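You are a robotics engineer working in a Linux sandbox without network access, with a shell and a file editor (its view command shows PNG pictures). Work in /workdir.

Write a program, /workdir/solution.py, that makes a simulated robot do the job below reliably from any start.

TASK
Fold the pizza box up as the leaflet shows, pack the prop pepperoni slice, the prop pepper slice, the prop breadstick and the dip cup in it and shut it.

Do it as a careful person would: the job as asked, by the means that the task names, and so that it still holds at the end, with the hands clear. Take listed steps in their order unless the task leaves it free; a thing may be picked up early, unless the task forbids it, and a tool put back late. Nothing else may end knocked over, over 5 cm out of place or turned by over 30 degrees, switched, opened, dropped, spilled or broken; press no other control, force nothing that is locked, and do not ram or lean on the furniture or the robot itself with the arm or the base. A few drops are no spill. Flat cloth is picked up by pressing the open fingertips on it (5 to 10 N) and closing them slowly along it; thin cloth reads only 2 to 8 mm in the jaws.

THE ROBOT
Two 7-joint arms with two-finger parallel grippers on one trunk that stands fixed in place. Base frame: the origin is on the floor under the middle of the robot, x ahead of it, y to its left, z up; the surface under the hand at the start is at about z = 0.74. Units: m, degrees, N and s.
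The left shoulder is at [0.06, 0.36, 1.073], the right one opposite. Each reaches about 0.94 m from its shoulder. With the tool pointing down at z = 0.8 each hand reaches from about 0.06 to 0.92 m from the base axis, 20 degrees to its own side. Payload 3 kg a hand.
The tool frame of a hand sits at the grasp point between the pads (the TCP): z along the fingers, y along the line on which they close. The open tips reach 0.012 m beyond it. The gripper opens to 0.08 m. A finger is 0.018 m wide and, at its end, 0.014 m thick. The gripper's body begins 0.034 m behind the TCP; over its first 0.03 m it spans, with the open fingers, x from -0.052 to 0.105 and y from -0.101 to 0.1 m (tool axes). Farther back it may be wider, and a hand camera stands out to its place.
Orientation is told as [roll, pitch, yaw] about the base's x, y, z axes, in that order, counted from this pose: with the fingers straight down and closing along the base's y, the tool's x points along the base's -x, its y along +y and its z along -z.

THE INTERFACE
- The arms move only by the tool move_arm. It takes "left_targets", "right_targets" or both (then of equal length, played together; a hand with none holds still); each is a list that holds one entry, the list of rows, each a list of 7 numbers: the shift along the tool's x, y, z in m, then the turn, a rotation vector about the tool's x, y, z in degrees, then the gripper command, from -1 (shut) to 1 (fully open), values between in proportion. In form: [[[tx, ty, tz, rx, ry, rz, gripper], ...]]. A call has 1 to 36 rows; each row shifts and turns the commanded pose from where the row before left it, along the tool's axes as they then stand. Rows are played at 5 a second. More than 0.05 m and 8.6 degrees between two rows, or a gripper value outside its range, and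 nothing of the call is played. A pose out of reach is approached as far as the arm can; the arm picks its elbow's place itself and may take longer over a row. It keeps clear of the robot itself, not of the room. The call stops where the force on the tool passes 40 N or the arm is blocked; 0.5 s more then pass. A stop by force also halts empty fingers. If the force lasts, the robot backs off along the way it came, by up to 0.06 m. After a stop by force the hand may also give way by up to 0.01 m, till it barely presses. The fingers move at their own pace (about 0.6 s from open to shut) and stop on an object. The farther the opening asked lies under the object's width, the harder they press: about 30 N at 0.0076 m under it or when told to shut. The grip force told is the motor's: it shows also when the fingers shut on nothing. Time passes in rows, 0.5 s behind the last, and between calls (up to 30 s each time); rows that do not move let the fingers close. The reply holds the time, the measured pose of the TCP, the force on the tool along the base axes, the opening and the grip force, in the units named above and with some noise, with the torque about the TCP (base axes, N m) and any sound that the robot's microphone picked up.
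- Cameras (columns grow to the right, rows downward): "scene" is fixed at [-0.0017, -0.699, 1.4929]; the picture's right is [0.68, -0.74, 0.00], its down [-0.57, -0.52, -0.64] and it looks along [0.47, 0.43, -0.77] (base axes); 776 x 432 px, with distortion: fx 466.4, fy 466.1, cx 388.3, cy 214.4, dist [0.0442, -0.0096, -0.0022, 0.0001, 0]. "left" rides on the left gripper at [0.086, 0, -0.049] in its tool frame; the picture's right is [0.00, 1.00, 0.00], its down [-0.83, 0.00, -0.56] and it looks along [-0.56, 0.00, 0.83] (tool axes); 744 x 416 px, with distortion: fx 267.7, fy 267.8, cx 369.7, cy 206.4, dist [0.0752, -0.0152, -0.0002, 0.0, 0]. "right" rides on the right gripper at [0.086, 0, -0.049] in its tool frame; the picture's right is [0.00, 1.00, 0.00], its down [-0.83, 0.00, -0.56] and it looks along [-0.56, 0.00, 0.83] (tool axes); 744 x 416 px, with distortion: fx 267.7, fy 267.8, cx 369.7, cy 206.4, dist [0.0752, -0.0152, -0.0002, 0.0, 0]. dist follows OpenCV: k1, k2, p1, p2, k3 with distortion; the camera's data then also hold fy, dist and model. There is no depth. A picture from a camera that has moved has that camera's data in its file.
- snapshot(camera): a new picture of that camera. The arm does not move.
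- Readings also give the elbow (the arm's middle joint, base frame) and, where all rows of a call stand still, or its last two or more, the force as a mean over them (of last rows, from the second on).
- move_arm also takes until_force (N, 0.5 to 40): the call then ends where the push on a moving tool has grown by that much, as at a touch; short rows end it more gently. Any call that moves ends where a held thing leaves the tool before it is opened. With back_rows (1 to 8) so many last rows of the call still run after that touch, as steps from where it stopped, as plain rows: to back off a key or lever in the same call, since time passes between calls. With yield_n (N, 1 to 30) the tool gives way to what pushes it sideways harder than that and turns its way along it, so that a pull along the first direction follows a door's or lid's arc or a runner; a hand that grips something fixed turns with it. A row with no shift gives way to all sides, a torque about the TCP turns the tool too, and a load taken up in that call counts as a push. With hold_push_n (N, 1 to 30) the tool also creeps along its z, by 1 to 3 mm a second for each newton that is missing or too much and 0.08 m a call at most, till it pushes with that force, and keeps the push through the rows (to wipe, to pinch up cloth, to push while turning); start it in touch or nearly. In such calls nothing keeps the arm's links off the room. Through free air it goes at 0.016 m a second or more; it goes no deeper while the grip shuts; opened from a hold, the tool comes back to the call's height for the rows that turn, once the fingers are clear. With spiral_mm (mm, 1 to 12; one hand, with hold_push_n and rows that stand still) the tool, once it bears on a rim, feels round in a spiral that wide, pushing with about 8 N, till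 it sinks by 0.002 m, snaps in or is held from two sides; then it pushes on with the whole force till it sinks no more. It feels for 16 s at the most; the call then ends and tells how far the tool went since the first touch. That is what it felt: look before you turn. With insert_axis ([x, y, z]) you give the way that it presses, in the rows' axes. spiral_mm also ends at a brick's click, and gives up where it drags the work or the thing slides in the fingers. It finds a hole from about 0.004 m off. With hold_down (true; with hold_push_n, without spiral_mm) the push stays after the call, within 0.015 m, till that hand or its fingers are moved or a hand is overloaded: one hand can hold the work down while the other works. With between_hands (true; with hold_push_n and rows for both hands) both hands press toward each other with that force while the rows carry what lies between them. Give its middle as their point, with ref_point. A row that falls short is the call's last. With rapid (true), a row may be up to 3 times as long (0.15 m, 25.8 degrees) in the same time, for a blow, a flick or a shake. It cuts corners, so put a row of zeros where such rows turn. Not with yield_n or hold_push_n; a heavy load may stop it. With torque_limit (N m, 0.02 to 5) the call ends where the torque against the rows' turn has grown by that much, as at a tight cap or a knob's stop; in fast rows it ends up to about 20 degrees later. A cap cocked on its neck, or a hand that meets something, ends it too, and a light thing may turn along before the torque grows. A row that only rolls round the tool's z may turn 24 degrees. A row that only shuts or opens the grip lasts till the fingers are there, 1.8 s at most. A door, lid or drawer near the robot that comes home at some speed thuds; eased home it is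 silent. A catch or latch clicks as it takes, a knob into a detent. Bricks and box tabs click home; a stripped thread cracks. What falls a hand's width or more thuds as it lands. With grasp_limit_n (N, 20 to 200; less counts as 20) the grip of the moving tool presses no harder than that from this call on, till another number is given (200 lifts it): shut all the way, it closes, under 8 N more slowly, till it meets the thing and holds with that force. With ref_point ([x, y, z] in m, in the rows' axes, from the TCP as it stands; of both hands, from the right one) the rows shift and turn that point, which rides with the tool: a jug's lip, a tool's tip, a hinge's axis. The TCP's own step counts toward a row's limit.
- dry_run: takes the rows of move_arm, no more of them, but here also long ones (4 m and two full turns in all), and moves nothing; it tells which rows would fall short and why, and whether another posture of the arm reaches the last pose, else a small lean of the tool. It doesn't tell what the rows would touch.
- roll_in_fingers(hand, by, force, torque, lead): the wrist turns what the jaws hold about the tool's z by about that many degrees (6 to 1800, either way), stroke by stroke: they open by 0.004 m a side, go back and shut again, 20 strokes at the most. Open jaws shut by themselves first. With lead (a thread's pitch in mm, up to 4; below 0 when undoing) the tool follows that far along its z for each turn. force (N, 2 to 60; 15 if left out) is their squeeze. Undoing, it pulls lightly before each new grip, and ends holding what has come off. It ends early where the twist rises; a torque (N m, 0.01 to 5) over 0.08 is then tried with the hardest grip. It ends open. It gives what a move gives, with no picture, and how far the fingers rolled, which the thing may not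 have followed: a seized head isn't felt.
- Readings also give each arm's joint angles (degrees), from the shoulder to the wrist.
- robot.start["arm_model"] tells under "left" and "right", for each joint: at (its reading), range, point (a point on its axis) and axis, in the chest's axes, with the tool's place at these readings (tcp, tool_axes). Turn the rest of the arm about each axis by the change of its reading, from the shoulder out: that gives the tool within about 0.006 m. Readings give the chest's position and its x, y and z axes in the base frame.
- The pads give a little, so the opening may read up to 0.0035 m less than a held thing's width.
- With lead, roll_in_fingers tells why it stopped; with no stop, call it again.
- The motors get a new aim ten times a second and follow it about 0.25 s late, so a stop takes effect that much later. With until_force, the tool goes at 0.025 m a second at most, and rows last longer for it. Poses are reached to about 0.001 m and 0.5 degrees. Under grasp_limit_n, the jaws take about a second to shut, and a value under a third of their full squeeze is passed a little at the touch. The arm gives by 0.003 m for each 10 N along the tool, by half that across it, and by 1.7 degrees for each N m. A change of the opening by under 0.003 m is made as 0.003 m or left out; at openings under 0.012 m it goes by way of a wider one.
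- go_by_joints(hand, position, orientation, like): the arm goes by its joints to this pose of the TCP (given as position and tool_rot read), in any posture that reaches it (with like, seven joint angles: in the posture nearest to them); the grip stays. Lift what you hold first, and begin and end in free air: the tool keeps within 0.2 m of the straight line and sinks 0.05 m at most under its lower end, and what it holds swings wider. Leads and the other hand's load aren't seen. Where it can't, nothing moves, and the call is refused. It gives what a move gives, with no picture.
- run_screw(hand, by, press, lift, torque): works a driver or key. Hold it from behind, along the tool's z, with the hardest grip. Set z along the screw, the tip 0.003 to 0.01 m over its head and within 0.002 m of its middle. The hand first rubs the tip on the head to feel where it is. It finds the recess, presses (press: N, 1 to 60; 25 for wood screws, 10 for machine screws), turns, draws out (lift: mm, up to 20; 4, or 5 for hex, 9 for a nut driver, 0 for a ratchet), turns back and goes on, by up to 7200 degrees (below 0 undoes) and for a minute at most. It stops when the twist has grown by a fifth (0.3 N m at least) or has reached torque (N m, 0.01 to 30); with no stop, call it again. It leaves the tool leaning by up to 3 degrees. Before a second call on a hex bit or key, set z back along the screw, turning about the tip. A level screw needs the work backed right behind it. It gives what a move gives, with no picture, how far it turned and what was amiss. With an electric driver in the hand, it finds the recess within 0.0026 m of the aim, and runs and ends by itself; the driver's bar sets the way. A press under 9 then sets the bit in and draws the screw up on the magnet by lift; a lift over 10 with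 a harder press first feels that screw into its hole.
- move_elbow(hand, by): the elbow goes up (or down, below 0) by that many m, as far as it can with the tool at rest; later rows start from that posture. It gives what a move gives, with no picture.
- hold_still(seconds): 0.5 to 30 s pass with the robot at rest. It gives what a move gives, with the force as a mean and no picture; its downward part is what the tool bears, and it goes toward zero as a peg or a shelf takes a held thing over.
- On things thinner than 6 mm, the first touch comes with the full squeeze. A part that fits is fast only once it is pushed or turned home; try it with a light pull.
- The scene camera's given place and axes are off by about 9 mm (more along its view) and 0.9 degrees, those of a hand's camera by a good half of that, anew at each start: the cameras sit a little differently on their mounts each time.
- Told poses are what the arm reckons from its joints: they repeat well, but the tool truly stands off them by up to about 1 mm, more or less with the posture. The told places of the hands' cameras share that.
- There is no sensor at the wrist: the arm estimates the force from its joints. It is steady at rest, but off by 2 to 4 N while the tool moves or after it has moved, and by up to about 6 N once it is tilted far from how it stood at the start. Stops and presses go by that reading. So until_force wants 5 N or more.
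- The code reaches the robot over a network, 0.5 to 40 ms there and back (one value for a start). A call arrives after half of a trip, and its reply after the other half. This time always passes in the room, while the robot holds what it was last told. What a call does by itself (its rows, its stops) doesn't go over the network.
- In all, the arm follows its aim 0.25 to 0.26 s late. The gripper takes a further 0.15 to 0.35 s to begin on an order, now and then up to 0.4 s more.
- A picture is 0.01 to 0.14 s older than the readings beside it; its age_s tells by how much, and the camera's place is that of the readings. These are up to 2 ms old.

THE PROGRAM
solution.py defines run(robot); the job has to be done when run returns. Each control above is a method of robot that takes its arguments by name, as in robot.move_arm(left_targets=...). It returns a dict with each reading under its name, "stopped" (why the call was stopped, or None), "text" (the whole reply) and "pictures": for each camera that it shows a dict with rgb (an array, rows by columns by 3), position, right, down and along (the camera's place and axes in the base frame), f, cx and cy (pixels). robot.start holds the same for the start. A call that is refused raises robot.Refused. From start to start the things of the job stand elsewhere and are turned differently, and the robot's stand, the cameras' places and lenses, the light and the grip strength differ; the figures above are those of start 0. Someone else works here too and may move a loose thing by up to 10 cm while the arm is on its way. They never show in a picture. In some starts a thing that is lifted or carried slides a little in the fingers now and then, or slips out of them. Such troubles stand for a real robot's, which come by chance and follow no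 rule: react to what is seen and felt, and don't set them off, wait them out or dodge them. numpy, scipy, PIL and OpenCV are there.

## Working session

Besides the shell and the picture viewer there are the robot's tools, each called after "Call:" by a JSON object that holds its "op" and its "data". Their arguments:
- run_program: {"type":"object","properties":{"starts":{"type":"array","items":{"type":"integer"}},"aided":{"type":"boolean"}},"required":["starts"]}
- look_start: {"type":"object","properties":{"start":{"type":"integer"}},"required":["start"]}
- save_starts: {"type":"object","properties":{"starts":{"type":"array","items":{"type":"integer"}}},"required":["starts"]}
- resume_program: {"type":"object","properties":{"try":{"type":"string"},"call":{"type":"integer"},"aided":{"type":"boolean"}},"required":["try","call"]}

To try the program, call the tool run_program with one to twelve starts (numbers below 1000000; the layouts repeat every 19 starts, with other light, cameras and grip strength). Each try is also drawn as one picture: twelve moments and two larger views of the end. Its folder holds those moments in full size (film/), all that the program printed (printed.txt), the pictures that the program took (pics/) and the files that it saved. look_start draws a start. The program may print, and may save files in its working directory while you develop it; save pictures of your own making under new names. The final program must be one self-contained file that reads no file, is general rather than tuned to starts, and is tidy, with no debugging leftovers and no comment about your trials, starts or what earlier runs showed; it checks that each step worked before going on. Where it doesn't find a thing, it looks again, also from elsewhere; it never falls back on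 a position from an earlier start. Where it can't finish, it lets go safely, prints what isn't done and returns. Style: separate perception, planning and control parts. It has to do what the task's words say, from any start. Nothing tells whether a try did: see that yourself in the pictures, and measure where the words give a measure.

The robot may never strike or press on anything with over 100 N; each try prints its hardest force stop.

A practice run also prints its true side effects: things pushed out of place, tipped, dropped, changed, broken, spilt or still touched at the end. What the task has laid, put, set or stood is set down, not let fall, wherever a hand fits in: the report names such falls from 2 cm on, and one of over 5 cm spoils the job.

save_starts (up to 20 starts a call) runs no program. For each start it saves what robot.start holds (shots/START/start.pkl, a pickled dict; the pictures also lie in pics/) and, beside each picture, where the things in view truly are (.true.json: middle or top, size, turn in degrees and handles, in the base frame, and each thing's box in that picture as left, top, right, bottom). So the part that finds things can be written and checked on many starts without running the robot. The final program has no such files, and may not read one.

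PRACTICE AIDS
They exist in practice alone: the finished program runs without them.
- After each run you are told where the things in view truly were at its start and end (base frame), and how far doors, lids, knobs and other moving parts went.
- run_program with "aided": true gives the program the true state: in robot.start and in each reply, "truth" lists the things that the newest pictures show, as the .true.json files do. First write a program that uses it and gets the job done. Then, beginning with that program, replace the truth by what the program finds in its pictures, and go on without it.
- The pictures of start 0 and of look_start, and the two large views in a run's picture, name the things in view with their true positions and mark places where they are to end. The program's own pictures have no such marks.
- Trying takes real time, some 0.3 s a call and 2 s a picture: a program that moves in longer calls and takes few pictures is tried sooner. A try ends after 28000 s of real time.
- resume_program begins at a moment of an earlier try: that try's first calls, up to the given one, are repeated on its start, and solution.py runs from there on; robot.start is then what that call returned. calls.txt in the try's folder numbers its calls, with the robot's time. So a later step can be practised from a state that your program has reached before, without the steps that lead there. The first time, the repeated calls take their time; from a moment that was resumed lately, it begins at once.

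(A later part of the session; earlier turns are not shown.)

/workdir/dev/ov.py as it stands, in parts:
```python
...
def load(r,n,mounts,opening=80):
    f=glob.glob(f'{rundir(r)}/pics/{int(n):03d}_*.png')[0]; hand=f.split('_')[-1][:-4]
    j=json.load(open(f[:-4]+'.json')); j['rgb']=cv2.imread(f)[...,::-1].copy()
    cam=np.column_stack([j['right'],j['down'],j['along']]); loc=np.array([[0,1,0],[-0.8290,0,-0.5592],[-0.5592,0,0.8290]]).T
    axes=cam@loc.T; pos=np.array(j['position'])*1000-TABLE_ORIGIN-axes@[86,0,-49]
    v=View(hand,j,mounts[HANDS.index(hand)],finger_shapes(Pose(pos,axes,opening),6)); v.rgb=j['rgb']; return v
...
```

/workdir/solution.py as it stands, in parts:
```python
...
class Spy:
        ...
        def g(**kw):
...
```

```bash
cd /workdir; for s in 0 9 14 6 4 7; do echo "== $s"; grep "roll_front\|knead" runs/080_start$s/trace.txt | sed -n 5,23p | head -19 | awk 'NR>=8' | sed 's/ r \[[^]]*\] F\[[^]]*\] w[0-9.]* J\[[^]]*\] \[[^]]*\]//; s/roll_front:[0-9]* t=[0-9]* //; s/knead:[0-9]* t=[0-9]* //' | cut -c1-130 | awk '{print} /stopped/{exit}'; done
```

```text
== 0
706 l [482.   11.8  47.3] F[ 1.1 -2.   9.3] w30.8 In=95 Fr=88 NFE=90 FFE=90 
708 l [480.9  11.8  37.5] F[ 0.9 -2.1  6.5] w30.8 pizza box[480 -73   1 178] In=104 
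710 l [480.6  13.7  28.8] F[-0.3 -2.5  5.2] w27.2 In=111 Top=45 FS=86 
712 l [480.1  16.4  26.1] F[-1.  -2.3  0.7] w21.2 pizza box[480 -71   2 179] In=116 Top=46 
714 l [480.8  16.8  27.3] F[-0.9 -2.6  0.6] w24.0 Top=44 
716 l [480.6  18.   27. ] F[-0.7 -3.2  0.4] w19.6 In=121 Fr=90 
718 l [480.6  20.2  26.5] F[-0.8 -3.6  0.5] w15.6 In=123 Top=46 
720 l [481.3  22.1  26.6] F[ 1.2 -1.9  0.7] w8.8 Top=57 
722 l [481.6  22.1  26.9] F[ 1.  -2.4  0.6] w8.8 In=121 
724 l [481.   22.7  28.6] F[ 0.8 -3.4 -0.3] w8.8 pizza box[480 -70   4 179] Top=58 
759 l [486.8 179.  161.6] F[ 1.3 -0.3  1. ] w0.0 pizza box[481 -76  22 179] Bk=12 
761 l [485.6 135.2  37.8] F[ 0.3  0.5 -0.7] w0.0 
== 9
489 l [509.1 -23.1  46.3] F[ 0.1 -2.   8.8] w30.7 Top=98 In=36 NFE=92 FFE=92 Bk=-0 
491 l [508.1 -23.6  36.5] F[ 0.2 -2.6  6.6] w30.7 pizza box[ 511 -107    2 -179] In=46 
493 l [508.2 -22.7  27.6] F[-0.4 -1.3  5.8] w27.4 In=56 NFE=90 FFE=91 
495 l [507.8 -20.2  26.7] F[-1.9 -3.8  4.2] w24.8 In=60 
497 l [507.2 -19.5  27.3] F[-0.7 -3.1  0.6] w24.4 
499 l [507.2 -18.4  27.8] F[-0.7 -3.6  0.9] w23.2 pizza box[ 511 -105    2 -178] In=64 Fr=89 Top=96 
501 l [508.1 -17.3  28.4] F[-1.8 -4.9  2.4] w21.7 In=70 Top=92 FS=89 
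503 l [507.8 -16.6  28.7] F[-1.5 -6.3  1.9] w21.3 In=72 
505 l [507.9 -16.3  28.9] F[-1.7 -4.8  2.1] w19.8 In=78 Top=86 
507 l [507.7 -14.5  31.4] F[-0.7 -3.3  0.8] w15.8 In=93 Top=76 
542 l [502.5 144.6 161.4] F[ 0.1 -0.8  0.3] w0.0 pizza box[ 511 -110   22 -178] Bk=11 
544 l [503.6 101.3  37.4] F[-0.2  0.3  0.2] w0.0 
== 14
537 l [457.9  25.5  46. ] F[ 1.6 -0.2  8. ] w30.0 pizza box[460 -58   2 180] Top=98 In=34 
539 l [458.3  25.4  37.4] F[-0.2 -1.   5.4] w30.0 In=44 FFE=91 
541 l [458.   27.   29.1] F[1.6 0.4 6.6] w27.4 In=55 
543 l [457.7  29.2  28. ] F[-0.9 -2.   5.9] w24.0 In=61 FFE=90 
545 l [457.9  29.6  28.1] F[-0.9 -2.5  0.8] w24.0 
547 l [458.1  31.1  28.9] F[-2.7 -1.1 -0.8] w22.1 In=66 Fr=89 Top=94 
549 l [457.8  32.7  29.5] F[-2.8 -2.1  0.1] w19.7 pizza box[ 460  -56    2 -180] In=76 Top=87 
551 l [458.5  35.5  30.5] F[1.  3.3 6.5] w8.9 pizza box[460 -59   2 180] In=110 Top=70 FS=88 
553 l [458.4  35.6  30.5] F[0.5 3.9 4.4] w8.9 
555 l [458.   36.3  30.3] F[ 0.2  0.  -2.3] w8.9 
590 l [461.4 192.2 161.7] F[ 1.5  0.5 -0.5] w0.0 pizza box[460 -60  23 180] Bk=11 
592 l [461.2 147.9  38. ] F[-1.9  0.9 -0.9] w0.0 
== 6
495 l [497.7 -26.3  46.9] F[-1.3 -0.8  7. ] w30.1 Top=97 In=35 NFE=91 FFE=91 
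497 l [497.6 -25.9  37.7] F[ 0.1 -1.8  7. ] w30.2 In=46 
499 l [498.3 -24.   29.8] F[-0.7  0.9  6.4] w25.9 In=58 
501 l [497.8 -22.3  28.9] F[-0.7 -1.7  6.7] w23.2 In=62 
503 l [497.5 -21.8  28.9] F[-1.1 -2.3  3.9] w23.2 pizza box[ 501 -108    1 -180] 
505 l [497.1 -20.3  29.2] F[-1.  -2.1  4.5] w22.0 In=66 Fr=89 Top=94 
507 l [497.4 -18.4  29.8] F[-0.7 -3.4  4.4] w19.1 In=79 Top=86 
509 l [498.2 -16.1  30.4] F[-1.9  1.2  7.9] w9.0 In=109 Top=72 
511 l [498.1 -16.   30.4] F[-2.3  1.8  9.5] w9.0 
513 l [497.2 -15.1  30.6] F[-0.2  0.2  0.3] w9.0 
548 l [501.7 140.  162.6] F[0.2 0.5 0.8] w0.0 pizza box[ 501 -113   24  180] Bk=12 
550 l [501.1  96.4  38.6] F[-0.7  0.3  1.3] w0.0 
== 4
403 l [498.8 -30.5  45.1] F[-0.6 -2.2  8.8] w30.6 Top=98 In=38 NFE=90 FFE=90 
405 l [498.8 -30.5  35.6] F[-2.6 -1.3  5.8] w30.6 pizza box[ 503 -114    2 -179] In=49 
407 l [498.3 -29.3  27.8] F[-0.8 -2.3  4.8] w26.9 In=58 
409 l [498.2 -27.5  26.7] F[-0.4 -4.3  8.3] w23.8 In=62 Fr=89 
411 l [498.1 -27.   26.9] F[-1.2 -3.7  3.7] w23.8 
413 l [497.8 -25.7  28. ] F[-1.2 -3.6  4.2] w21.8 pizza box[ 502 -112    2 -178] In=70 Top=91 
415 l [497.8 -24.1  28.3] F[-1.3 -3.3  3.9] w18.9 In=83 Top=83 
417 l [498.5 -21.3  29.1] F[-2.1  0.6  8.6] w9.0 pizza box[ 502 -114    2 -178] In=109 Top=71 
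419 l [498.6 -21.2  29. ] F[-3.8  0.4  5.9] w9.0 
421 l [497.8 -20.4  29.1] F[-2.5 -1.5  3.1] w9.0 
== 7
374 l [498.3 -21.4  45.5] F[ 0.8 -2.   7.4] w30.4 pizza box[ 503 -105    1 -177] Top=98 In=35 FFE=91 
376 l [497.9 -20.9  36.5] F[ 0.5 -2.3  5.8] w30.4 In=46 
378 l [497.7 -18.8  27.3] F[0.4 0.  2.2] w27.3 In=58 FFE=90 
380 l [498.  -16.6  26.4] F[-0.1 -0.8  3.9] w23.8 pizza box[ 502 -103    1 -176] In=63 Fr=89 
382 l [498.2 -16.3  27. ] F[ 0.1 -0.8  0.1] w23.5 
384 l [497.6 -15.   27.7] F[ 1.2 -1.9  1.6] w20.9 In=74 Top=89 
386 l [498.1 -11.8  28.3] F[ 0.2 -0.5  1.1] w15.1 pizza box[ 503 -105    2 -177] In=102 Top=77 stopped in row 3 (left hand): the h
```

```bash
cd /workdir; f(){ awk -v a=$2 -v b=$3 '$1>=a && $1<=b' runs/080_start$1/trace.txt | sed 's/ J\[[^]]*\] \[[^]]*\]//; s/ r \[[^]]*\] F\(\[[^]]*\]\) w[0-9.]*/ R\1/; s/ t=[0-9]* / /; s/  */ /g' | cut -c1-150; }; echo 9; f 9 505 514; echo 14; f 14 553 562; echo 6; f 6 511 520; echo 4; f 4 419 440; echo 0;  f 0 690 730; grep -n "^#" runs/080_start0/looks.txt | sed -n '/BE=/,$p' | head -4 | cut -c1-140
```

```text
9
505 roll_front:1384 l [507.9 -16.3 28.9] F[-1.7 -4.8 2.1] w19.8 R[ 2.2 3.8 -2.2] In=78 Top=86 
507 roll_front:1385 l [507.7 -14.5 31.4] F[-0.7 -3.3 0.8] w15.8 R[ 2.1 4.1 -0.7] In=93 Top=76 
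509 let_go:1239 l [507.8 -12.7 30.6] F[-0.9 -2.8 0.6] w32.3 R[1.5 2.8 0.1] In=84 Top=78 
511 lift:1153 l [508.7 -12.2 72.5] F[ 0.8 -0.2 -0.7] w31.6 R[0.4 0.9 0.7] In=50 Top=59 Fr=66 FFE=87 FS=86 
513 click_front:1398 l [508.9 -13.2 66.6] F[-0.4 -0.4 1.2] w27.8 R[ 1.8 2.2 -0.6] pizza box[ 511 -107 1 -178] Top=65 Fr=63 FS=89 stopped in row 2 (lef
14
553 roll_front:1384 l [458.4 35.6 30.5] F[0.5 3.9 4.4] w8.9 R[ 2.4 -2.9 -0.8] 
555 roll_front:1385 l [458. 36.3 30.3] F[ 0.2 0. -2.3] w8.9 R[ 0.7 -0.1 0.1] 
557 let_go:1239 l [457.8 35.5 31.4] F[ 1.1 -1.1 -0.7] w31.9 R[0.4 2. 0.3] pizza box[ 460 -57 2 -180] In=89 
559 lift:1153 l [457.5 36.8 72.7] F[ 2.2 0.5 -0.7] w31.9 R[ 0.5 -0.1 1. ] In=61 Top=54 Fr=52 FFE=86 FS=86 
561 click_front:1398 l [458.3 36.2 64.3] F[1.7 2.6 3.4] w28.1 R[-0.1 -2.6 2. ] Top=59 Fr=47 NFE=88 FFE=88 FS=88 stopped in row 2 (left hand): the forc
6
511 roll_front:1384 l [498.1 -16. 30.4] F[-2.3 1.8 9.5] w9.0 R[-0.5 -2.4 3.6] 
513 roll_front:1385 l [497.2 -15.1 30.6] F[-0.2 0.2 0.3] w9.0 R[ 0.3 -0.5 1.4] 
515 let_go:1239 l [497.1 -15.8 31.1] F[-0.1 -0.9 1.6] w32.2 R[-0.3 0.5 2.4] In=90 
517 lift:1153 l [497.4 -15.1 72.8] F[0.2 0.6 0.9] w32.0 R[ 0. -0.3 0.6] In=60 Top=54 Fr=52 NFE=89 FFE=86 FS=85 
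519 click_front:1398 l [497.9 -15.4 65.9] F[0.2 0.1 2.4] w28.1 R[-0.2 -0.6 1. ] Top=56 Fr=48 stopped in row 2 (left hand): the force on the tool passe
4
419 roll_front:1384 l [498.6 -21.2 29. ] F[-3.8 0.4 5.9] w9.0 R[ 0.4 -0.3 -1.6] 
421 roll_front:1385 l [497.8 -20.4 29.1] F[-2.5 -1.5 3.1] w9.0 R[-0.5 2.7 0.5] 
423 let_go:1239 l [498.3 -19.4 29.1] F[-0.2 -0.6 -1.2] w31.8 R[ 0.1 -0.4 -0.3] In=104 Top=75 
425 lift:1153 l [498. -19.6 70.9] F[-0.5 1.2 1.7] w31.8 R[-0.1 -1.2 -0.3] 
427 click_front:1398 l [498. -19.6 32.8] F[-2.5 0.4 2. ] w27.8 R[-1. -0.9 0.1] 
429 click_front:1401 l [498.3 -19.8 30.3] F[-1.4 -1.5 0. ] w9.1 R[0.2 1.5 0.2] Top=78 
431 click_front:1403 l [498.4 -20.2 29.8] F[-4.5 1.2 7.7] w9.1 R[ 1.3 0.7 -0.2] 
433 click_front:1403 l [498.5 -20.3 29.8] F[-6.6 3.3 14.8] w9.1 R[ 2.1 -0.2 -1.1] 
435 click_front:1403 l [498.5 -20.5 29.7] F[-9. 5.5 21.9] w9.1 R[ 1.7 -0.7 -0.3] 
437 click_front:1403 l [498.7 -20.6 29.5] F[-11.2 7.2 28.1] w9.1 R[ 1.1 -1.1 0.9] In=101 
439 click_front:1404 l [498.7 -20.6 29.5] F[-4.6 1.7 8. ] w9.1 R[ 0.3 -0.7 1.2] Top=80 
0
690 roll_front:1375 l [482.2 44.6 89.7] F[1. 1. 1.4] w0.0 R[-0.3 -4.7 3.3] pizza box[480 -73 1 178] NS=90 Fr=84 NFE=89 
692 roll_front:1376 l [482.2 60.6 74.4] F[ 1.7 2.2 -0.7] w44.8 R[-2. -3.5 1.4] In=4 Top=5 Fr=86 FFE=88 
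694 roll_front:1379 l [481.9 43.7 71.8] F[4. 3.7 0.3] w44.8 R[-2.5 -5.3 1.8] Top=12 In=10 Fr=91 NFE=91 FFE=92 
696 roll_front:1379 l [482.3 35.2 69.9] F[ 4.9 5.5 -1. ] w44.4 R[-3.6 -7.5 3.1] pizza box[480 -75 2 178] Top=21 In=12 NFE=104 FFE=94 
698 roll_front:1379 l [481.9 25. 69.8] F[2.5 5.1 0.3] w44.4 R[-2.2 -7.7 1.3] Top=31 NFE=109 FFE=96 
700 roll_front:1379 l [481.9 18.1 68.2] F[-0.1 5.4 7.4] w41.2 R[-1.9 -6.5 2.1] Top=38 In=27 NFE=110 FFE=97 
702 roll_front:1379 l [481.9 13.6 63. ] F[0.7 2.7 9.2] w38.4 R[-0.8 -5. 0.3] Top=44 In=49 NFE=107 FS=82 
704 roll_front:1379 l [481.1 9.9 55.1] F[-0.8 -0.4 7. ] w35.2 R[-0.7 -3.5 0.3] Top=42 In=80 NFE=94 FFE=94 FS=84 
706 roll_front:1379 l [482. 11.8 47.3] F[ 1.1 -2. 9.3] w30.8 R[-0.6 -2.6 1. ] In=95 Fr=88 NFE=90 FFE=90 
708 knead:1122 l [480.9 11.8 37.5] F[ 0.9 -2.1 6.5] w30.8 R[-0.4 -1.9 0.1] pizza box[480 -73 1 178] In=104 
710 knead:1122 l [480.6 13.7 28.8] F[-0.3 -2.5 5.2] w27.2 R[ 0.2 -0.5 -0.6] In=111 Top=45 FS=86 
712 knead:1122 l [480.1 16.4 26.1] F[-1. -2.3 0.7] w21.2 R[-0.5 0.5 -0.9] pizza box[480 -71 2 179] In=116 Top=46 
714 knead:1122 l [480.8 16.8 27.3] F[-0.9 -2.6 0.6] w24.0 R[0. 0.7 0.5] Top=44 
716 knead:1122 l [480.6 18. 27. ] F[-0.7 -3.2 0.4] w19.6 R[0. 1. 0.6] In=121 Fr=90 
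718 knead:1122 l [480.6 20.2 26.5] F[-0.8 -3.6 0.5] w15.6 R[0.2 1.6 0.7] In=123 Top=46 
720 roll_front:1383 l [481.3 22.1 26.6] F[ 1.2 -1.9 0.7] w8.8 R[-0.4 1.6 1.7] Top=57 
722 roll_front:1384 l [481.6 22.1 26.9] F[ 1. -2.4 0.6] w8.8 R[-0.4 1.8 1.6] In=121 
724 roll_front:1385 l [481. 22.7 28.6] F[ 0.8 -3.4 -0.3] w8.8 R[-0.6 1.8 2.4] pizza box[480 -70 4 179] Top=58 
726 let_go:1239 l [481.3 23.3 30.6] F[ 1.7 -1.3 1.5] w32.0 R[-2.2 0.4 -0.4] pizza box[480 -71 2 179] In=115 Top=48 
728 lift:1153 l [481.5 23.5 72.6] F[ 1.1 -0.3 2.7] w31.6 R[-1.5 -1.2 0.8] pizza box[480 -73 2 179] In=78 Top=32 Fr=66 FFE=87 FS=84 
730 click_front:1398 l [482.3 21.9 66.7] F[0.3 1.6 2.2] w27.6 R[ 0.1 -1.5 1.1] In=80 Top=38 Fr=61 NFE=88 FFE=89 FS=88 stopped in row 2 (left hand): th
32:#676 t636  q0.92 [479.6 -69.7  -1.2] err[-0.2  2.4  0. ] NBE=89/90 FBE=88/89
34:#751 t694  q0.86 [480.8 -70.5  -1.5] err[ 0.1  2.2 -0. ] Fr=53/52 Top=71/31 In=109/71
36:#826 t753  q0.85 [481.4 -70.   -1.5] err[0.  2.4 0. ] Top=70/32 In=108/72
38:#877 t798  q0.83 [481.7 -81.7  -2. ] err[ 0.1  2.2 -0. ] Top=69/32 In=107/72
```

```bash
cd /workdir; cat > dev/f.sh <<'E'
# f START A B [RUN]
f(){ awk -v a=$2 -v b=$3 '$1>=a && $1<=b' /workdir/runs/${4:-080}_start$1/trace.txt | sed 's/ J\[[^]]*\] \[[^]]*\]//; s/ r \[[^]]*\] F\(\[[^]]*\]\) w[0-9.]*/ R\1/; s/ t=[0-9]* / /; s/  */ /g; s/pizza box/box/' | cut -c1-150; }
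g(){ awk -v a=$2 -v b=$3 '$1>=a && $1<=b' /workdir/runs/${4:-080}_start$1/trace.txt | sed 's/ J\[[^]]*\] \[[^]]*\]//; s/ l \[[^]]*\] F\(\[[^]]*\]\) w[0-9.]*/ L\1/; s/ t=[0-9]* / /; s/  */ /g; s/pizza box/box/' | cut -c1-150; }
E
. dev/f.sh; for s in 4 5 6 7 10 11 12 13; do grep "heard" runs/080_start$s/trace.txt | sed 's/ r \[.*\] \[[^]]*\]//' | cut -c1-140; done; grep -n "for z in (16, 13\|(0, 90, 46)\|pinch(16)" solution.py | cut -c1-60; for s in 9 14 4 7 13; do echo $s; grep ":1379" runs/080_start$s/trace.txt | head -7 | sed 's/.*\] \[[^]]*\]//; s/pizza box\[[^]]*\]//' | tr '\n' '|' | tr -s ' '; echo; done; g 0 680 692
```

```text
445 click_front:1408 t=441 l [498.9 -24.4  66.3] F[-5.3  0.5 17.6] w0.0 Top=84 In=95 heard: click, click
561 click_front:1403 t=535 l [465.7  11.6  29. ] F[-6.1  6.6 25.1] w9.3 In=100 Top=80 heard: click, click
706 click_front:1403 t=665 l [507.  -30.7  30.4] F[-7.1  5.2 27.1] w9.4 In=100 Top=80 heard: click, click
400 click_front:1401 t=396 l [497.9 -10.9  30.7] F[-0.2 -1.3  0.9] w9.3 heard: click, click
489 click_front:1403 t=480 l [429.7  68.3  27.5] F[-1.9  5.1 22.2] w9.3 pizza box[ 430  -26    2 -178] Top=80 heard: click, click
431 click_front:1403 t=438 l [496.5 -14.1  29.5] F[-7.7  6.1 22.5] w9.4 In=100 Top=81 heard: click, click
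604 click_front:1403 t=581 l [503.7  -5.7  28.8] F[-3.3  8.3 23.9] w9.3 In=100 Top=80 heard: click, click
479 click_front:1403 t=456 l [427.   72.1  29.6] F[-2.9  4.2 20.5] w9.4 In=100 Top=81 heard: click, click
1402:        for z in (16, 13, 10, 7):
1404:        arms.move('left', [pinch(16)])
1408:        arms.move('left', [on_box(box, (0, 90, 46), han
9
 Top=12 In=10 Fr=91 NFE=91 FFE=92 | Top=21 In=12 NFE=106 FFE=94 | Top=32 NFE=110 FFE=96 | Top=48 In=16 FFE=100 FS=80 | Top=74 NFE=102 FFE=104 FS=86 | Top=86 In=24 NFE=98 FFE=100 FS=91 | Top=98 In=36 NFE=92 FFE=92 Bk=-0 |
14
 Top=14 In=12 Fr=91 NFE=94 FFE=92 | Top=24 NFE=101 FFE=94 | Top=33 NFE=108 FFE=96 | Top=51 In=16 FFE=99 | Top=77 NFE=95 FS=87 | Top=96 NFE=90 FFE=94 FS=90 | Top=98 In=34 |
4
 Top=13 In=10 Fr=91 NFE=92 FFE=92 | Top=23 In=12 NFE=105 FFE=94 | Top=33 NFE=110 FFE=96 | Top=42 In=24 NFE=113 FFE=98 | Top=66 NFE=103 FS=85 | Top=91 In=27 NFE=92 FFE=94 FS=89 | Top=98 In=38 NFE=90 FFE=90 |
7
 Top=13 In=11 Fr=91 NFE=92 FFE=92 | Top=22 In=12 NFE=105 FFE=94 | Top=33 NFE=110 FFE=96 | Top=42 In=25 FFE=98 | Top=66 NFE=99 FS=85 | Top=92 In=23 NFE=91 FFE=94 FS=90 | Top=98 In=35 FFE=91 |
13
 Top=14 In=11 Fr=91 NFE=92 FFE=92 | Top=23 NFE=103 FFE=94 | Top=33 NFE=109 FFE=96 | Top=46 In=22 FFE=98 | Top=71 NFE=98 FS=86 | Top=95 In=19 NFE=90 FFE=94 FS=90 | Top=98 In=35 |
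682 take_wall:1275 L[1.2 0.2 0.4] r [ 385.9 -125.1 34.7] F[-1.3 -2.4 0.3] w2.8 NS=90 
684 roll_front:1371 L[ 1.2 -0.3 -0.6] r [ 386.1 -134.8 43.7] F[-2.1 -3.2 3.5] w2.8 box[479 -76 23 179] Bk=12 
686 roll_front:1372 L[ 0.5 0.5 -0.1] r [ 385.9 -134.4 43.1] F[-1.2 -0.5 3. ] w2.8 
688 roll_front:1373 L[ 0.5 1.1 -1.5] r [ 387. -124.6 35.8] F[ 1.4 -3.6 1.5] w2.4 box[480 -73 6 178] In=6 NS=92 Top=8 Fr=14 Bk=0 
690 roll_front:1375 L[1. 1. 1.4] r [ 386.7 -125.2 34.9] F[-0.3 -4.7 3.3] w2.8 box[480 -73 1 178] NS=90 Fr=84 NFE=89 
692 roll_front:1376 L[ 1.7 2.2 -0.7] r [ 386.4 -125.4 34.9] F[-2. -3.5 1.4] w2.4 In=4 Top=5 Fr=86 FFE=88 
```

```bash
cd /workdir; python - <<'E'
import pickle
L=pickle.load(open('runs/080_start0/truth.pkl','rb'))
seen={}
for n,cam,tr,w in L:
    if 670<n<682:
        for t in tr: seen[t['name']]=t
for k in ('pizza box','pizza box right front ear','pizza box right side','pizza box wall top','pizza box inner wall'):
    print({a:b for a,b in seen.get(k,{}).items() if a not in('box',)})
E
ls runs/080_start0/film runs/080_start0/pics | tr '\n' ' ' | cut -c1-600; grep -n "" runs/080_start0/calls.txt | sed -n '694,704p' | tr '\n' ';'
```

```text
{'name': 'pizza box', 'centre': [0.48, -0.072, 0.742], 'size': [0.183, 0.193, 0.003], 'yaw': 179.0, 'tilt': 0, 'foot_top_z': [0.74, 0.743]}
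{'name': 'pizza box right front ear', 'centre': [0.415, 0.024, 0.771], 'handles': [[0.438, 0.024, 0.771]], 'moves': 'turns', 'axis': [0.16, 0.0, -0.99], 'pivot': [0.386, 0.023, 0.767], 'now': 87.4, 'shut_open': [90.0, 0.0]}
{'name': 'pizza box right side', 'centre': [0.384, -0.07, 0.767], 'moves': 'turns', 'axis': [0.02, 1.0, 0.0], 'pivot': [0.388, -0.07, 0.742], 'now': 80.8, 'shut_open': [90.0, 0.0]}
{'name': 'pizza box wall top', 'centre': [0.483, 0.079, 0.742], 'moves': 'turns', 'axis': [1.0, -0.02, 0.0], 'pivot': [0.483, 0.076, 0.741], 'now': 0.1, 'shut_open': [90.0, 0.0]}
{'name': 'pizza box inner wall', 'centre': [0.483, 0.108, 0.742], 'handles': [[0.484, 0.125, 0.742]], 'moves': 'turns', 'axis': [1.0, -0.02, 0.0], 'pivot': [0.483, 0.082, 0.742], 'now': -0.1, 'shut_open': [90.0, 0.0]}
runs/080_start0/film: 00_0s.png 01_37s.png 02_66s.png 03_102s.png 04_147s.png 05_208s.png 06_261s.png 07_366s.png 08_503s.png 09_666s.png 10_739s.png 11_848s.png  runs/080_start0/pics: 000_left.json 000_left.png 000_right.json 000_right.png 000_scene.json 000_scene.png 007_left.json 007_left.png 008_right.json 008_right.png 018_left.json 018_left.png 019_right.json 019_right.png 027_left.json 027_left.png 028_right.json 028_right.png 039_left.json 039_left.png 040_right.json 040_right.png 043_left.json 043_left.png 047_left.json 047_left.png 055_left.json 055_left.png 058_left.json 058_left.pn
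694:694 656.5 s move_arm;695:695 656.6 s dry_run;696:696 657.5 s move_arm;697:697 657.5 s dry_run;698:698 658.5 s move_arm;699:699 658.5 s dry_run;700:700 659.6 s move_arm;701:701 659.6 s dry_run;702:702 660.8 s move_arm;703:703 660.8 s dry_run;704:704 662.1 s move_arm;
```

```bash
cd /workdir; . dev/f.sh; f 9 540 565; echo; f 6 668 712 | cut -c1-140
```

```text
540 take_wall:1275 l [502.6 144.6 161.4] F[ 0.3 -1. 0.7] w0.0 R[-1.8 -1. 0.5] NS=90 
542 roll_front:1371 l [502.5 144.6 161.4] F[ 0.1 -0.8 0.3] w0.0 R[0.5 2.3 1.6] box[ 511 -110 22 -178] Bk=11 
544 roll_front:1372 l [503.6 101.3 37.4] F[-0.2 0.3 0.2] w0.0 R[0.9 2.6 0.3] 
546 roll_front:1373 l [503.3 100.6 38.3] F[-0.1 0.4 0. ] w0.0 R[ 0.6 -1.1 1.5] box[ 512 -107 2 -179] Bk=-0 
548 roll_front:1375 l [506.4 9.7 88.7] F[1.1 1. 1.3] w0.0 R[ 0.2 -0.2 2.1] 
550 roll_front:1376 l [505.1 24.9 73.3] F[0.4 0. 2. ] w45.0 R[ 1.1 -0.3 -0.4] 
552 roll_front:1379 l [506.1 8.1 69.9] F[-0.4 2.3 1. ] w45.0 R[-0.2 -0.8 1.3] Fr=59 
554 roll_front:1379 l [507.5 0.5 72.4] F[0.5 7.2 9. ] w44.4 R[ 1. -3. 1.2] box[ 512 -109 2 -179] Fr=67 
556 roll_front:1379 l [507.6 -10.9 75.6] F[-0.8 6.5 16.7] w43.0 R[ 0.9 -3.4 1.2] Top=53 Fr=81 FFE=89 
558 roll_front:1379 l [507.9 -16.8 72.2] F[-1.7 5.3 17.3] w40.0 R[ 0.9 -3.7 1.2] 
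560 roll_front:1379 l [508.3 -19.5 67.6] F[-5.3 6. 23.1] w37.6 R[ 1.3 -3. 0.9] 
562 roll_front:1379 l [508.4 -24.2 63.4] F[-4.9 5.4 25.5] w36.0 R[ 1.4 -3.7 1.1] In=56 Fr=83 FS=85 
564 roll_front:1379 l [509.3 -23.5 64.2] F[-0.1 1. 3.4] w30.6 R[ 1.4 -1.8 0.7] Top=57 In=53 Fr=85 stopped in row 2 (left hand): the force on the tool 

668 roll_front:1379 l [506.3 -40.3 59.7] F[-1.5 1.2 2.3] w38.3 R[ 2.9 -1.9 -0.7] 
670 roll_front:1379 l [506.8 -42.4 53.9] F[-0.3 2.3 3.1] w35.5 R[ 3. -1.6 -1.1] Top=59 In=64 FS=85 
672 roll_front:1379 l [506.3 -39.7 43.1] F[0.3 0.8 2.9] w28.4 R[ 1.2 -1.8 1. ] In=72 Top=72 Fr=89 FS=88 
674 knead:1122 l [506.4 -39.9 35.3] F[-0.5 0.6 2.6] w28.8 R[ 2. -1.7 -0.5] Top=78 
676 knead:1122 l [506.5 -38.1 26.7] F[-1.3 1. 2.8] w26.1 R[ 2. -0.7 -0.3] In=76 Top=82 FFE=90 
678 knead:1122 l [506.7 -36.5 25.9] F[-0.5 1.5 1.9] w21.6 R[ 1. -1.5 0.2] In=80 
680 knead:1122 l [506.4 -36.3 26.8] F[-0.7 0.8 0.7] w21.8 R[ 1. -1.1 0.4] 
682 knead:1122 l [506.5 -35. 27. ] F[-1.5 0.1 -0.8] w19.4 R[ 1.3 -1.6 1.1] In=84 
684 knead:1122 l [506.3 -33.2 27.7] F[ 0.2 -0.7 0.5] w16.2 R[ 1.2 -1.6 -0.6] In=95 Top=75 
686 roll_front:1383 l [506.4 -31. 27.5] F[0.5 2.8 2.1] w8.8 R[ 0.6 -3.2 -0.4] In=109 Top=71 
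688 roll_front:1384 l [506.4 -31. 27.5] F[0.8 2.6 1.7] w9.0 R[ 0.2 -3.2 -0.1] 
690 roll_front:1385 l [506.9 -30.8 29.8] F[ 1.5 1.8 -2.6] w9.0 R[ 1.2 -2.9 1.9] 
692 let_go:1239 l [506.8 -31.2 30.4] F[ 0.3 0. -1.2] w32.0 R[ 2.4 -0.2 -0.1] In=104 Top=75 
694 lift:1153 l [505.9 -30.7 72.1] F[0.8 0.2 0.2] w32.0 R[ 2.8 -0.6 -0.5] 
696 click_front:1398 l [506.4 -31. 32.5] F[0.5 0. 1. ] w28.1 R[ 2.5 0.1 -0.7] 
698 click_front:1401 l [506.5 -30.2 31. ] F[-0.1 -0.6 0.6] w9.4 R[ 2.4 0.1 -0.6] Top=77 
700 click_front:1403 l [506.7 -30.4 30.8] F[-2.3 1.2 7.9] w9.4 R[ 3.3 -0.5 -1.3] 
702 click_front:1403 l [506.8 -30.6 30.8] F[-4.4 3. 14.7] w9.4 R[ 3.7 -0.8 -1.3] 
704 click_front:1403 l [506.9 -30.6 30.8] F[-6.9 5. 21.6] w9.4 R[ 4.3 -1.1 -1.2] 
706 click_front:1403 l [507. -30.7 30.4] F[-7.1 5.2 27.1] w9.4 R[ 4.3 -1. -1.1] In=100 Top=80 heard: click, click
708 click_front:1404 l [507. -30.7 30.4] F[-0.5 -0.1 7.2] w9.4 R[ 3. -0.6 -0.9] 
710 let_go:1239 l [507. -30.4 30.4] F[ 0.3 -0.8 0.9] w28.3 R[2.5 0.2 0. ] 
712 click_front:1406 l [507.2 -33.6 71.6] F[-1. -0.5 0.9] w0.0 R[2.6 0.1 0.3] 
```

```bash
cd /workdir; . dev/f.sh; for s in 0 5 8 12 9 14; do echo "== $s"; grep "SETBACK" runs/080_start$s/looks.txt | grep -v "roll_front\|click_front" | sed 's/SETBACK//; s/ t=[0-9]*//; s/  */ /g' | cut -c1-330; done; echo; grep -v "filled" runs/080_start8/looks.txt | cut -c1-100
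```

```text
== 0
 53 set_down:1481 l [314. 223.7 34.2] F[1.3 1. 0.5] w36.8 r [ 383.4 -383.1 240.1] F[-1.8 -1.2 -0.4] w80.0 J[ 28 11 5 172 19 -3 -79] [ -5 -33 0 165 1 48 25] pepperoni[313 224 11 175] stopped in row 5 (left hand): the held thing left the tool; the commanded pose is now the measured one
 86 pick_up:1455 l [311.1 224.2 72.7] F[0.9 1. 0.4] w77.6 r [ 383.5 -383.2 239.9] F[-2.1 0.1 0.3] w80.0 J[ 96 -5 -78 174 -32 9 -45] [ -5 -33 0 165 1 48 25] left hand out of reach, approached as far as the arm can: row 4 (row 4: the arm would meet the robot's body; short by 0.023 m and 0.0 degrees)
 187 hover:1213 l [400.1 540.5 299.9] F[0.6 1.1 0.6] w79.6 r [ 258.3 -267.8 142.2] F[-2.9 -0.1 -0.9] w0.0 J[ 16 -36 -42 149 -26 62 -7] [-40 -87 80 174 78 102 -11] right hand out of reach, approached as far as the arm can: row 2 (row 2: joint 4 at its end (1 is at the shoulder); short by 0.0 m and 7.0 degrees)
 280 hover:1213 l [417.2 96.2 240.2] F[0.8 0.4 1.3] w79.6 r [ 277.5 -312.6 141. ] F[-1.8 -2. 1.1] w0.0 J[ 41 -10 -5 145 -1 45 27] [-47 -98 85 174 81 107 -33] right hand out of reach, approached as far as the arm can: row 3 (row 3: joint 2, 4 at its end (1 is at the shoulder); short by 0.001 m and 7.0 degrees)
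 925 swing:1130 l [406.5 60.7 240.1] F[1.7 1.1 1.6] w79.6 r [ 393.9 -338.7 240.7] F[-1.2 -1.1 1.3] w80.0 J[ 44 -8 -3 142 0 46 39] [ 11 -31 -8 164 -5 48 10] 
== 5
 123 push:1265 l [ 524.3 -211.4 240.9] F[ 0. -1.5 -0.4] w79.6 r [ 513.9 -581. 12.5] F[ 0.2 -2.1 1.1] w10.0 J[49 39 2 75 -2 66 20] [-30 30 3 134 -5 16 -97] pizza box[ 566 -197 2 163] stopped in row 35 (right hand): the force on the tool passed its limit at 40 N (the readings are from after the stop); the commanded pose is now the
 199 hover:1213 l [422.1 70.7 239.7] F[ 0.3 -0.4 -1.4] w79.6 r [ 291.5 -339.7 142.1] F[-1.6 -2.1 0.6] w0.0 J[ 33 -7 6 141 1 46 29] [-53 -94 85 174 81 100 -38] right hand out of reach, approached as far as the arm can: row 3 (row 3: joint 4 at its end (1 is at the shoulder); short by 0.0 m and 7.0 degrees)
== 8
 154 push:1265 l [416.2 139. 12.4] F[ 0. -0.7 0.2] w0.0 r [ 403.4 -349.4 238. ] F[ 0.4 -1.7 1.6] w79.6 J[ 38 24 -4 149 9 8 -58] [ 4 -29 -3 162 -2 46 -3] stopped in row 3 (left hand): the force on the tool passed its limit at 40 N (the readings are from after the stop); the commanded pose is now the measured one
 191 go:1184 l [351.4 15.1 239.9] F[ 0.1 0.1 -1. ] w80.0 r [ 402.7 -381. 241.5] F[ 1.2 -0.1 0.4] w79.6 J[ 35 -9 15 143 3 46 55] [-12 -29 10 162 6 48 -15] 
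== 12
 166 hover:1213 l [399. 539.8 300.4] F[ 0. 0.4 -0.7] w80.0 r [ 275.9 -294.8 140.1] F[ 1.5 -0.3 -2. ] w0.0 J[ 0 -30 -27 150 -16 58 -16] [-42 -89 83 174 78 98 -29] right hand out of reach, approached as far as the arm can: row 3 (row 3: joint 4 at its end (1 is at the shoulder); short by 0.0 m and 7.0 degrees)
 197 push:1265 l [399.6 540.1 300.2] F[ 2.1 1.5 -2.3] w80.0 r [ 315.1 -144. 12.1] F[ 0.8 1.2 -2.1] w0.0 J[ -2 -29 -25 150 -14 58 -16] [ 33 19 -2 161 -38 -1 77] pizza box[475 -94 2 172] stopped in row 8 (right hand): the force on the tool passed its limit at 40 N (the readings are from after the stop); the commanded pose is now t
 217 hover:1213 l [393. 56.2 239.9] F[ 0.6 0.3 -0.1] w80.0 r [ 291.4 -358.3 140.7] F[-0.9 0.8 -2.9] w0.0 J[ 24 -10 19 144 5 46 31] [-57 -99 87 174 82 104 -44] right hand out of reach, approached as far as the arm can: row 3 (row 3: joint 2, 4 at its end (1 is at the shoulder); short by 0.0 m and 7.0 degrees)
== 9
 251 pry:1315 l [560.5 -87. 17.6] F[-1. 1.3 4.1] w69.9 r [ 408. -131.4 13.8] F[ 0. 1.5 -0.8] w80.0 J[ 31 58 10 75 6 66 -146] [ 23 24 5 150 -27 6 -36] pizza box[ 511 -108 1 -180] stopped in row 5 (left hand): the force on the tool passed its limit at 40 N (the readings are from after the stop); the commanded pose is now the measu
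 708 swing:1130 l [427.5 27.3 240.2] F[-0.4 0.5 0.8] w79.6 r [ 433.4 -371.6 240.1] F[-0.7 1.8 -0.9] w80.0 J[ 57 -2 -15 135 0 47 43] [ -2 -23 1 157 0 46 -3] 
== 14
 84 pick_up:1455 l [586.2 -14.1 49.1] F[ 1.7 1.4 -2.2] w49.7 r [ 523.1 -544.4 240.6] F[-0.9 0.1 -0.7] w79.9 J[ 15 43 22 103 -24 38 68] [ -4 -2 -18 135 -1 47 -33] breadstic[661 -2 11 108] 
 299 pry:1315 l [507.5 -39.4 18. ] F[-0.3 1.9 0.8] w70.1 r [352.8 -81.3 13.9] F[-0.8 1.5 -0.6] w79.7 J[ 31 46 8 97 9 56 -149] [ 36 23 3 152 -26 5 -25] pizza box[459 -58 2 179] stopped in row 5 (left hand): the force on the tool passed its limit at 40 N (the readings are from after the stop); the commanded pose is now the measure
 749 swing:1130 l [378.5 79.6 240.2] F[1.4 0.8 1.1] w79.9 r [ 384.4 -318.8 241.2] F[1.6 0.2 0. ] w79.7 J[ 40 -14 1 148 0 45 41] [ 15 -33 -9 165 -7 48 12] 

#26 t15 find places 500.0 q0.00 [ 643.4 -125.6   33.6] err[-1.9 -0.5 -0.1] 
#34 t25  q0.93 [ 644.2 -124.    33.7] err[-1.1  1.2 -0. ] 
  park pepperoni [641.1 154.9  51.5]->[674. 156.]
#65 t49  q0.93 [ 644.1 -124.2   33.7] err[-1.2  0.9  0. ] 
#90 t74  q0.92 [ 528.2 -206.3   36.7] err[-1.4  1.  -0. ] 
#117 t102  q0.94 [476.8 -77.4  25.2] err[-1.2  1.  -0. ] 
#142 t123  q0.95 [446.  -81.4   7.5] err[-0.6  0.8 -0. ] 
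   SETBACK 154 push:1265 t=134 l [416.2 139.   12.4] F[ 0.  -0.7  0.2] w0.0 r [ 403.4 -349.4  238. ]
#169 t144  q0.94 [445.8 -81.5   7.6] err[-0.8  0.7  0. ] 
#194 t168  q0.92 [ 449.9 -115.3    7.3] err[-0.8  0.8 -0. ] 
   SETBACK 191 go:1184 t=168 l [351.4  15.1 239.9] F[ 0.1  0.1 -1. ] w80.0 r [ 402.7 -381.   241.5] 
```

```bash
cd /workdir; . dev/f.sh; g 5 113 124; f 8 146 155; g 12 189 198; echo; python - <<'E'
import re,glob,numpy as np
# all pushes: level at touch, z at end, length
for d in sorted(glob.glob('/workdir/runs/080_start*')):
    L=open(d+'/trace.txt').read().split('\n'); out=[]
    for i,l in enumerate(L):
        if ' push:1265' in l:
            P=lambda l,h:np.array(re.search(' '+h+r' \[([^]]*)\]',l).group(1).split(),float)
            h='l' if P(l,'l')[2]<P(l,'r')[2] else 'r'
            out.append(f"{h}{P(L[i-2],h)[2]:.1f}>{P(l,h)[2]:.1f}/{np.linalg.norm(P(l,h)-P(L[i-1],h)):.0f}"+('!' if 'stopped' in l else ''))
    print(d[-2:],*out)
E
```

```text
114 hover:1213 L[ 0.7 -0.2 -1.9] r [ 349.7 -732.9 139.7] F[-1.3 -0.5 -0.8] w0.0 
117 push:1257 L[ 1. -0.3 -1. ] r [ 350.3 -732.7 17.5] F[-1.3 -0.4 -1.4] w0.0 
119 push:1259 L[ 1. -0.4 -1. ] r [ 349. -733.3 12.2] F[-1.6 -1.6 -0.1] w0.0 stopped in row 9 (right hand): the force on the tool changed by as much as
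121 push:1263 L[ 0.5 -1.1 0.2] r [ 348.8 -733.5 14.4] F[-2. -1.6 -1.6] w0.0 
123 push:1265 L[ 0. -1.5 -0.4] r [ 513.9 -581. 12.5] F[ 0.2 -2.1 1.1] w10.0 box[ 566 -197 2 163] stopped in row 35 (right hand): the force on the tool
148 push:1257 l [417.1 139.1 19.1] F[0.3 0.3 1. ] w0.0 R[ 0.6 -0.9 1.4] 
150 push:1259 l [417.5 140.2 12.2] F[ 0.7 -1.3 0.4] w0.0 R[ 0.2 -0.7 1. ] stopped in row 11 (left hand): the force on the tool changed by as much as w
152 push:1263 l [416.5 139.5 14.5] F[ 0.3 -0.8 -1.5] w0.0 R[ 0.3 -0.7 1. ] 
154 push:1265 l [416.2 139. 12.4] F[ 0. -0.7 0.2] w0.0 R[ 0.4 -1.7 1.6] stopped in row 3 (left hand): the force on the tool passed its limit at 40 N (
191 push:1257 L[ 1.7 1.8 -1.3] r [ 281.5 -142.3 19.1] F[-0.1 0.8 -1.8] w0.0 
193 push:1259 L[ 1.1 1.6 -1.2] r [ 280.5 -142.3 12.2] F[-1.2 0.6 1.2] w0.0 stopped in row 11 (right hand): the force on the tool changed by as much as
195 push:1263 L[ 0.8 2.2 -1.2] r [ 281.4 -142.8 14.5] F[ 1.1 0.4 -1.9] w0.0 
197 push:1265 L[ 2.1 1.5 -2.3] r [ 315.1 -144. 12.1] F[ 0.8 1.2 -2.1] w0.0 box[475 -94 2 172] stopped in row 8 (right hand): the force on the tool pas

t0 r12.2>13.1/106 r11.9>12.8/79 r12.2>12.3/70 r12.2>12.8/44 l12.1>12.7/27 r11.7>12.9/29 r12.2>12.5/28 r11.9>12.5/29 r11.9>12.1/28 l14.4>14.6/26
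10 r12.2>12.8/204 r12.1>12.1/130 r11.9>12.5/44
11 r12.1>13.3/184 r12.4>13.0/148
12 r12.4>13.6/167 r12.4>12.7/163 r12.2>12.1/34! l13.5>13.8/45 l14.5>14.5/42 r12.0>12.4/30
13 r12.5>13.2/171 r12.4>12.7/30
14 r12.3>12.3/204 r14.6>14.6/114 r12.1>12.8/40 r12.2>12.8/40
t4 r11.8>12.4/86 l12.7>13.8/35
t5 r12.2>12.5/225! r13.8>14.1/114 r12.3>13.4/109 r14.0>14.3/40 r12.2>12.6/46
t6 r12.4>12.6/60 r15.1>15.4/132 r12.4>13.8/115 r12.6>13.3/70 l12.5>13.2/29 r12.6>13.3/30
t7 r14.5>15.4/143 r12.1>13.7/68
t8 r14.5>15.3/150 r12.7>14.1/171 r13.1>13.0/139 l12.2>12.4/2! r13.0>14.3/45
t9 r12.2>13.0/125 r11.8>12.4/144 l12.2>13.6/59 r12.0>12.4/47
```

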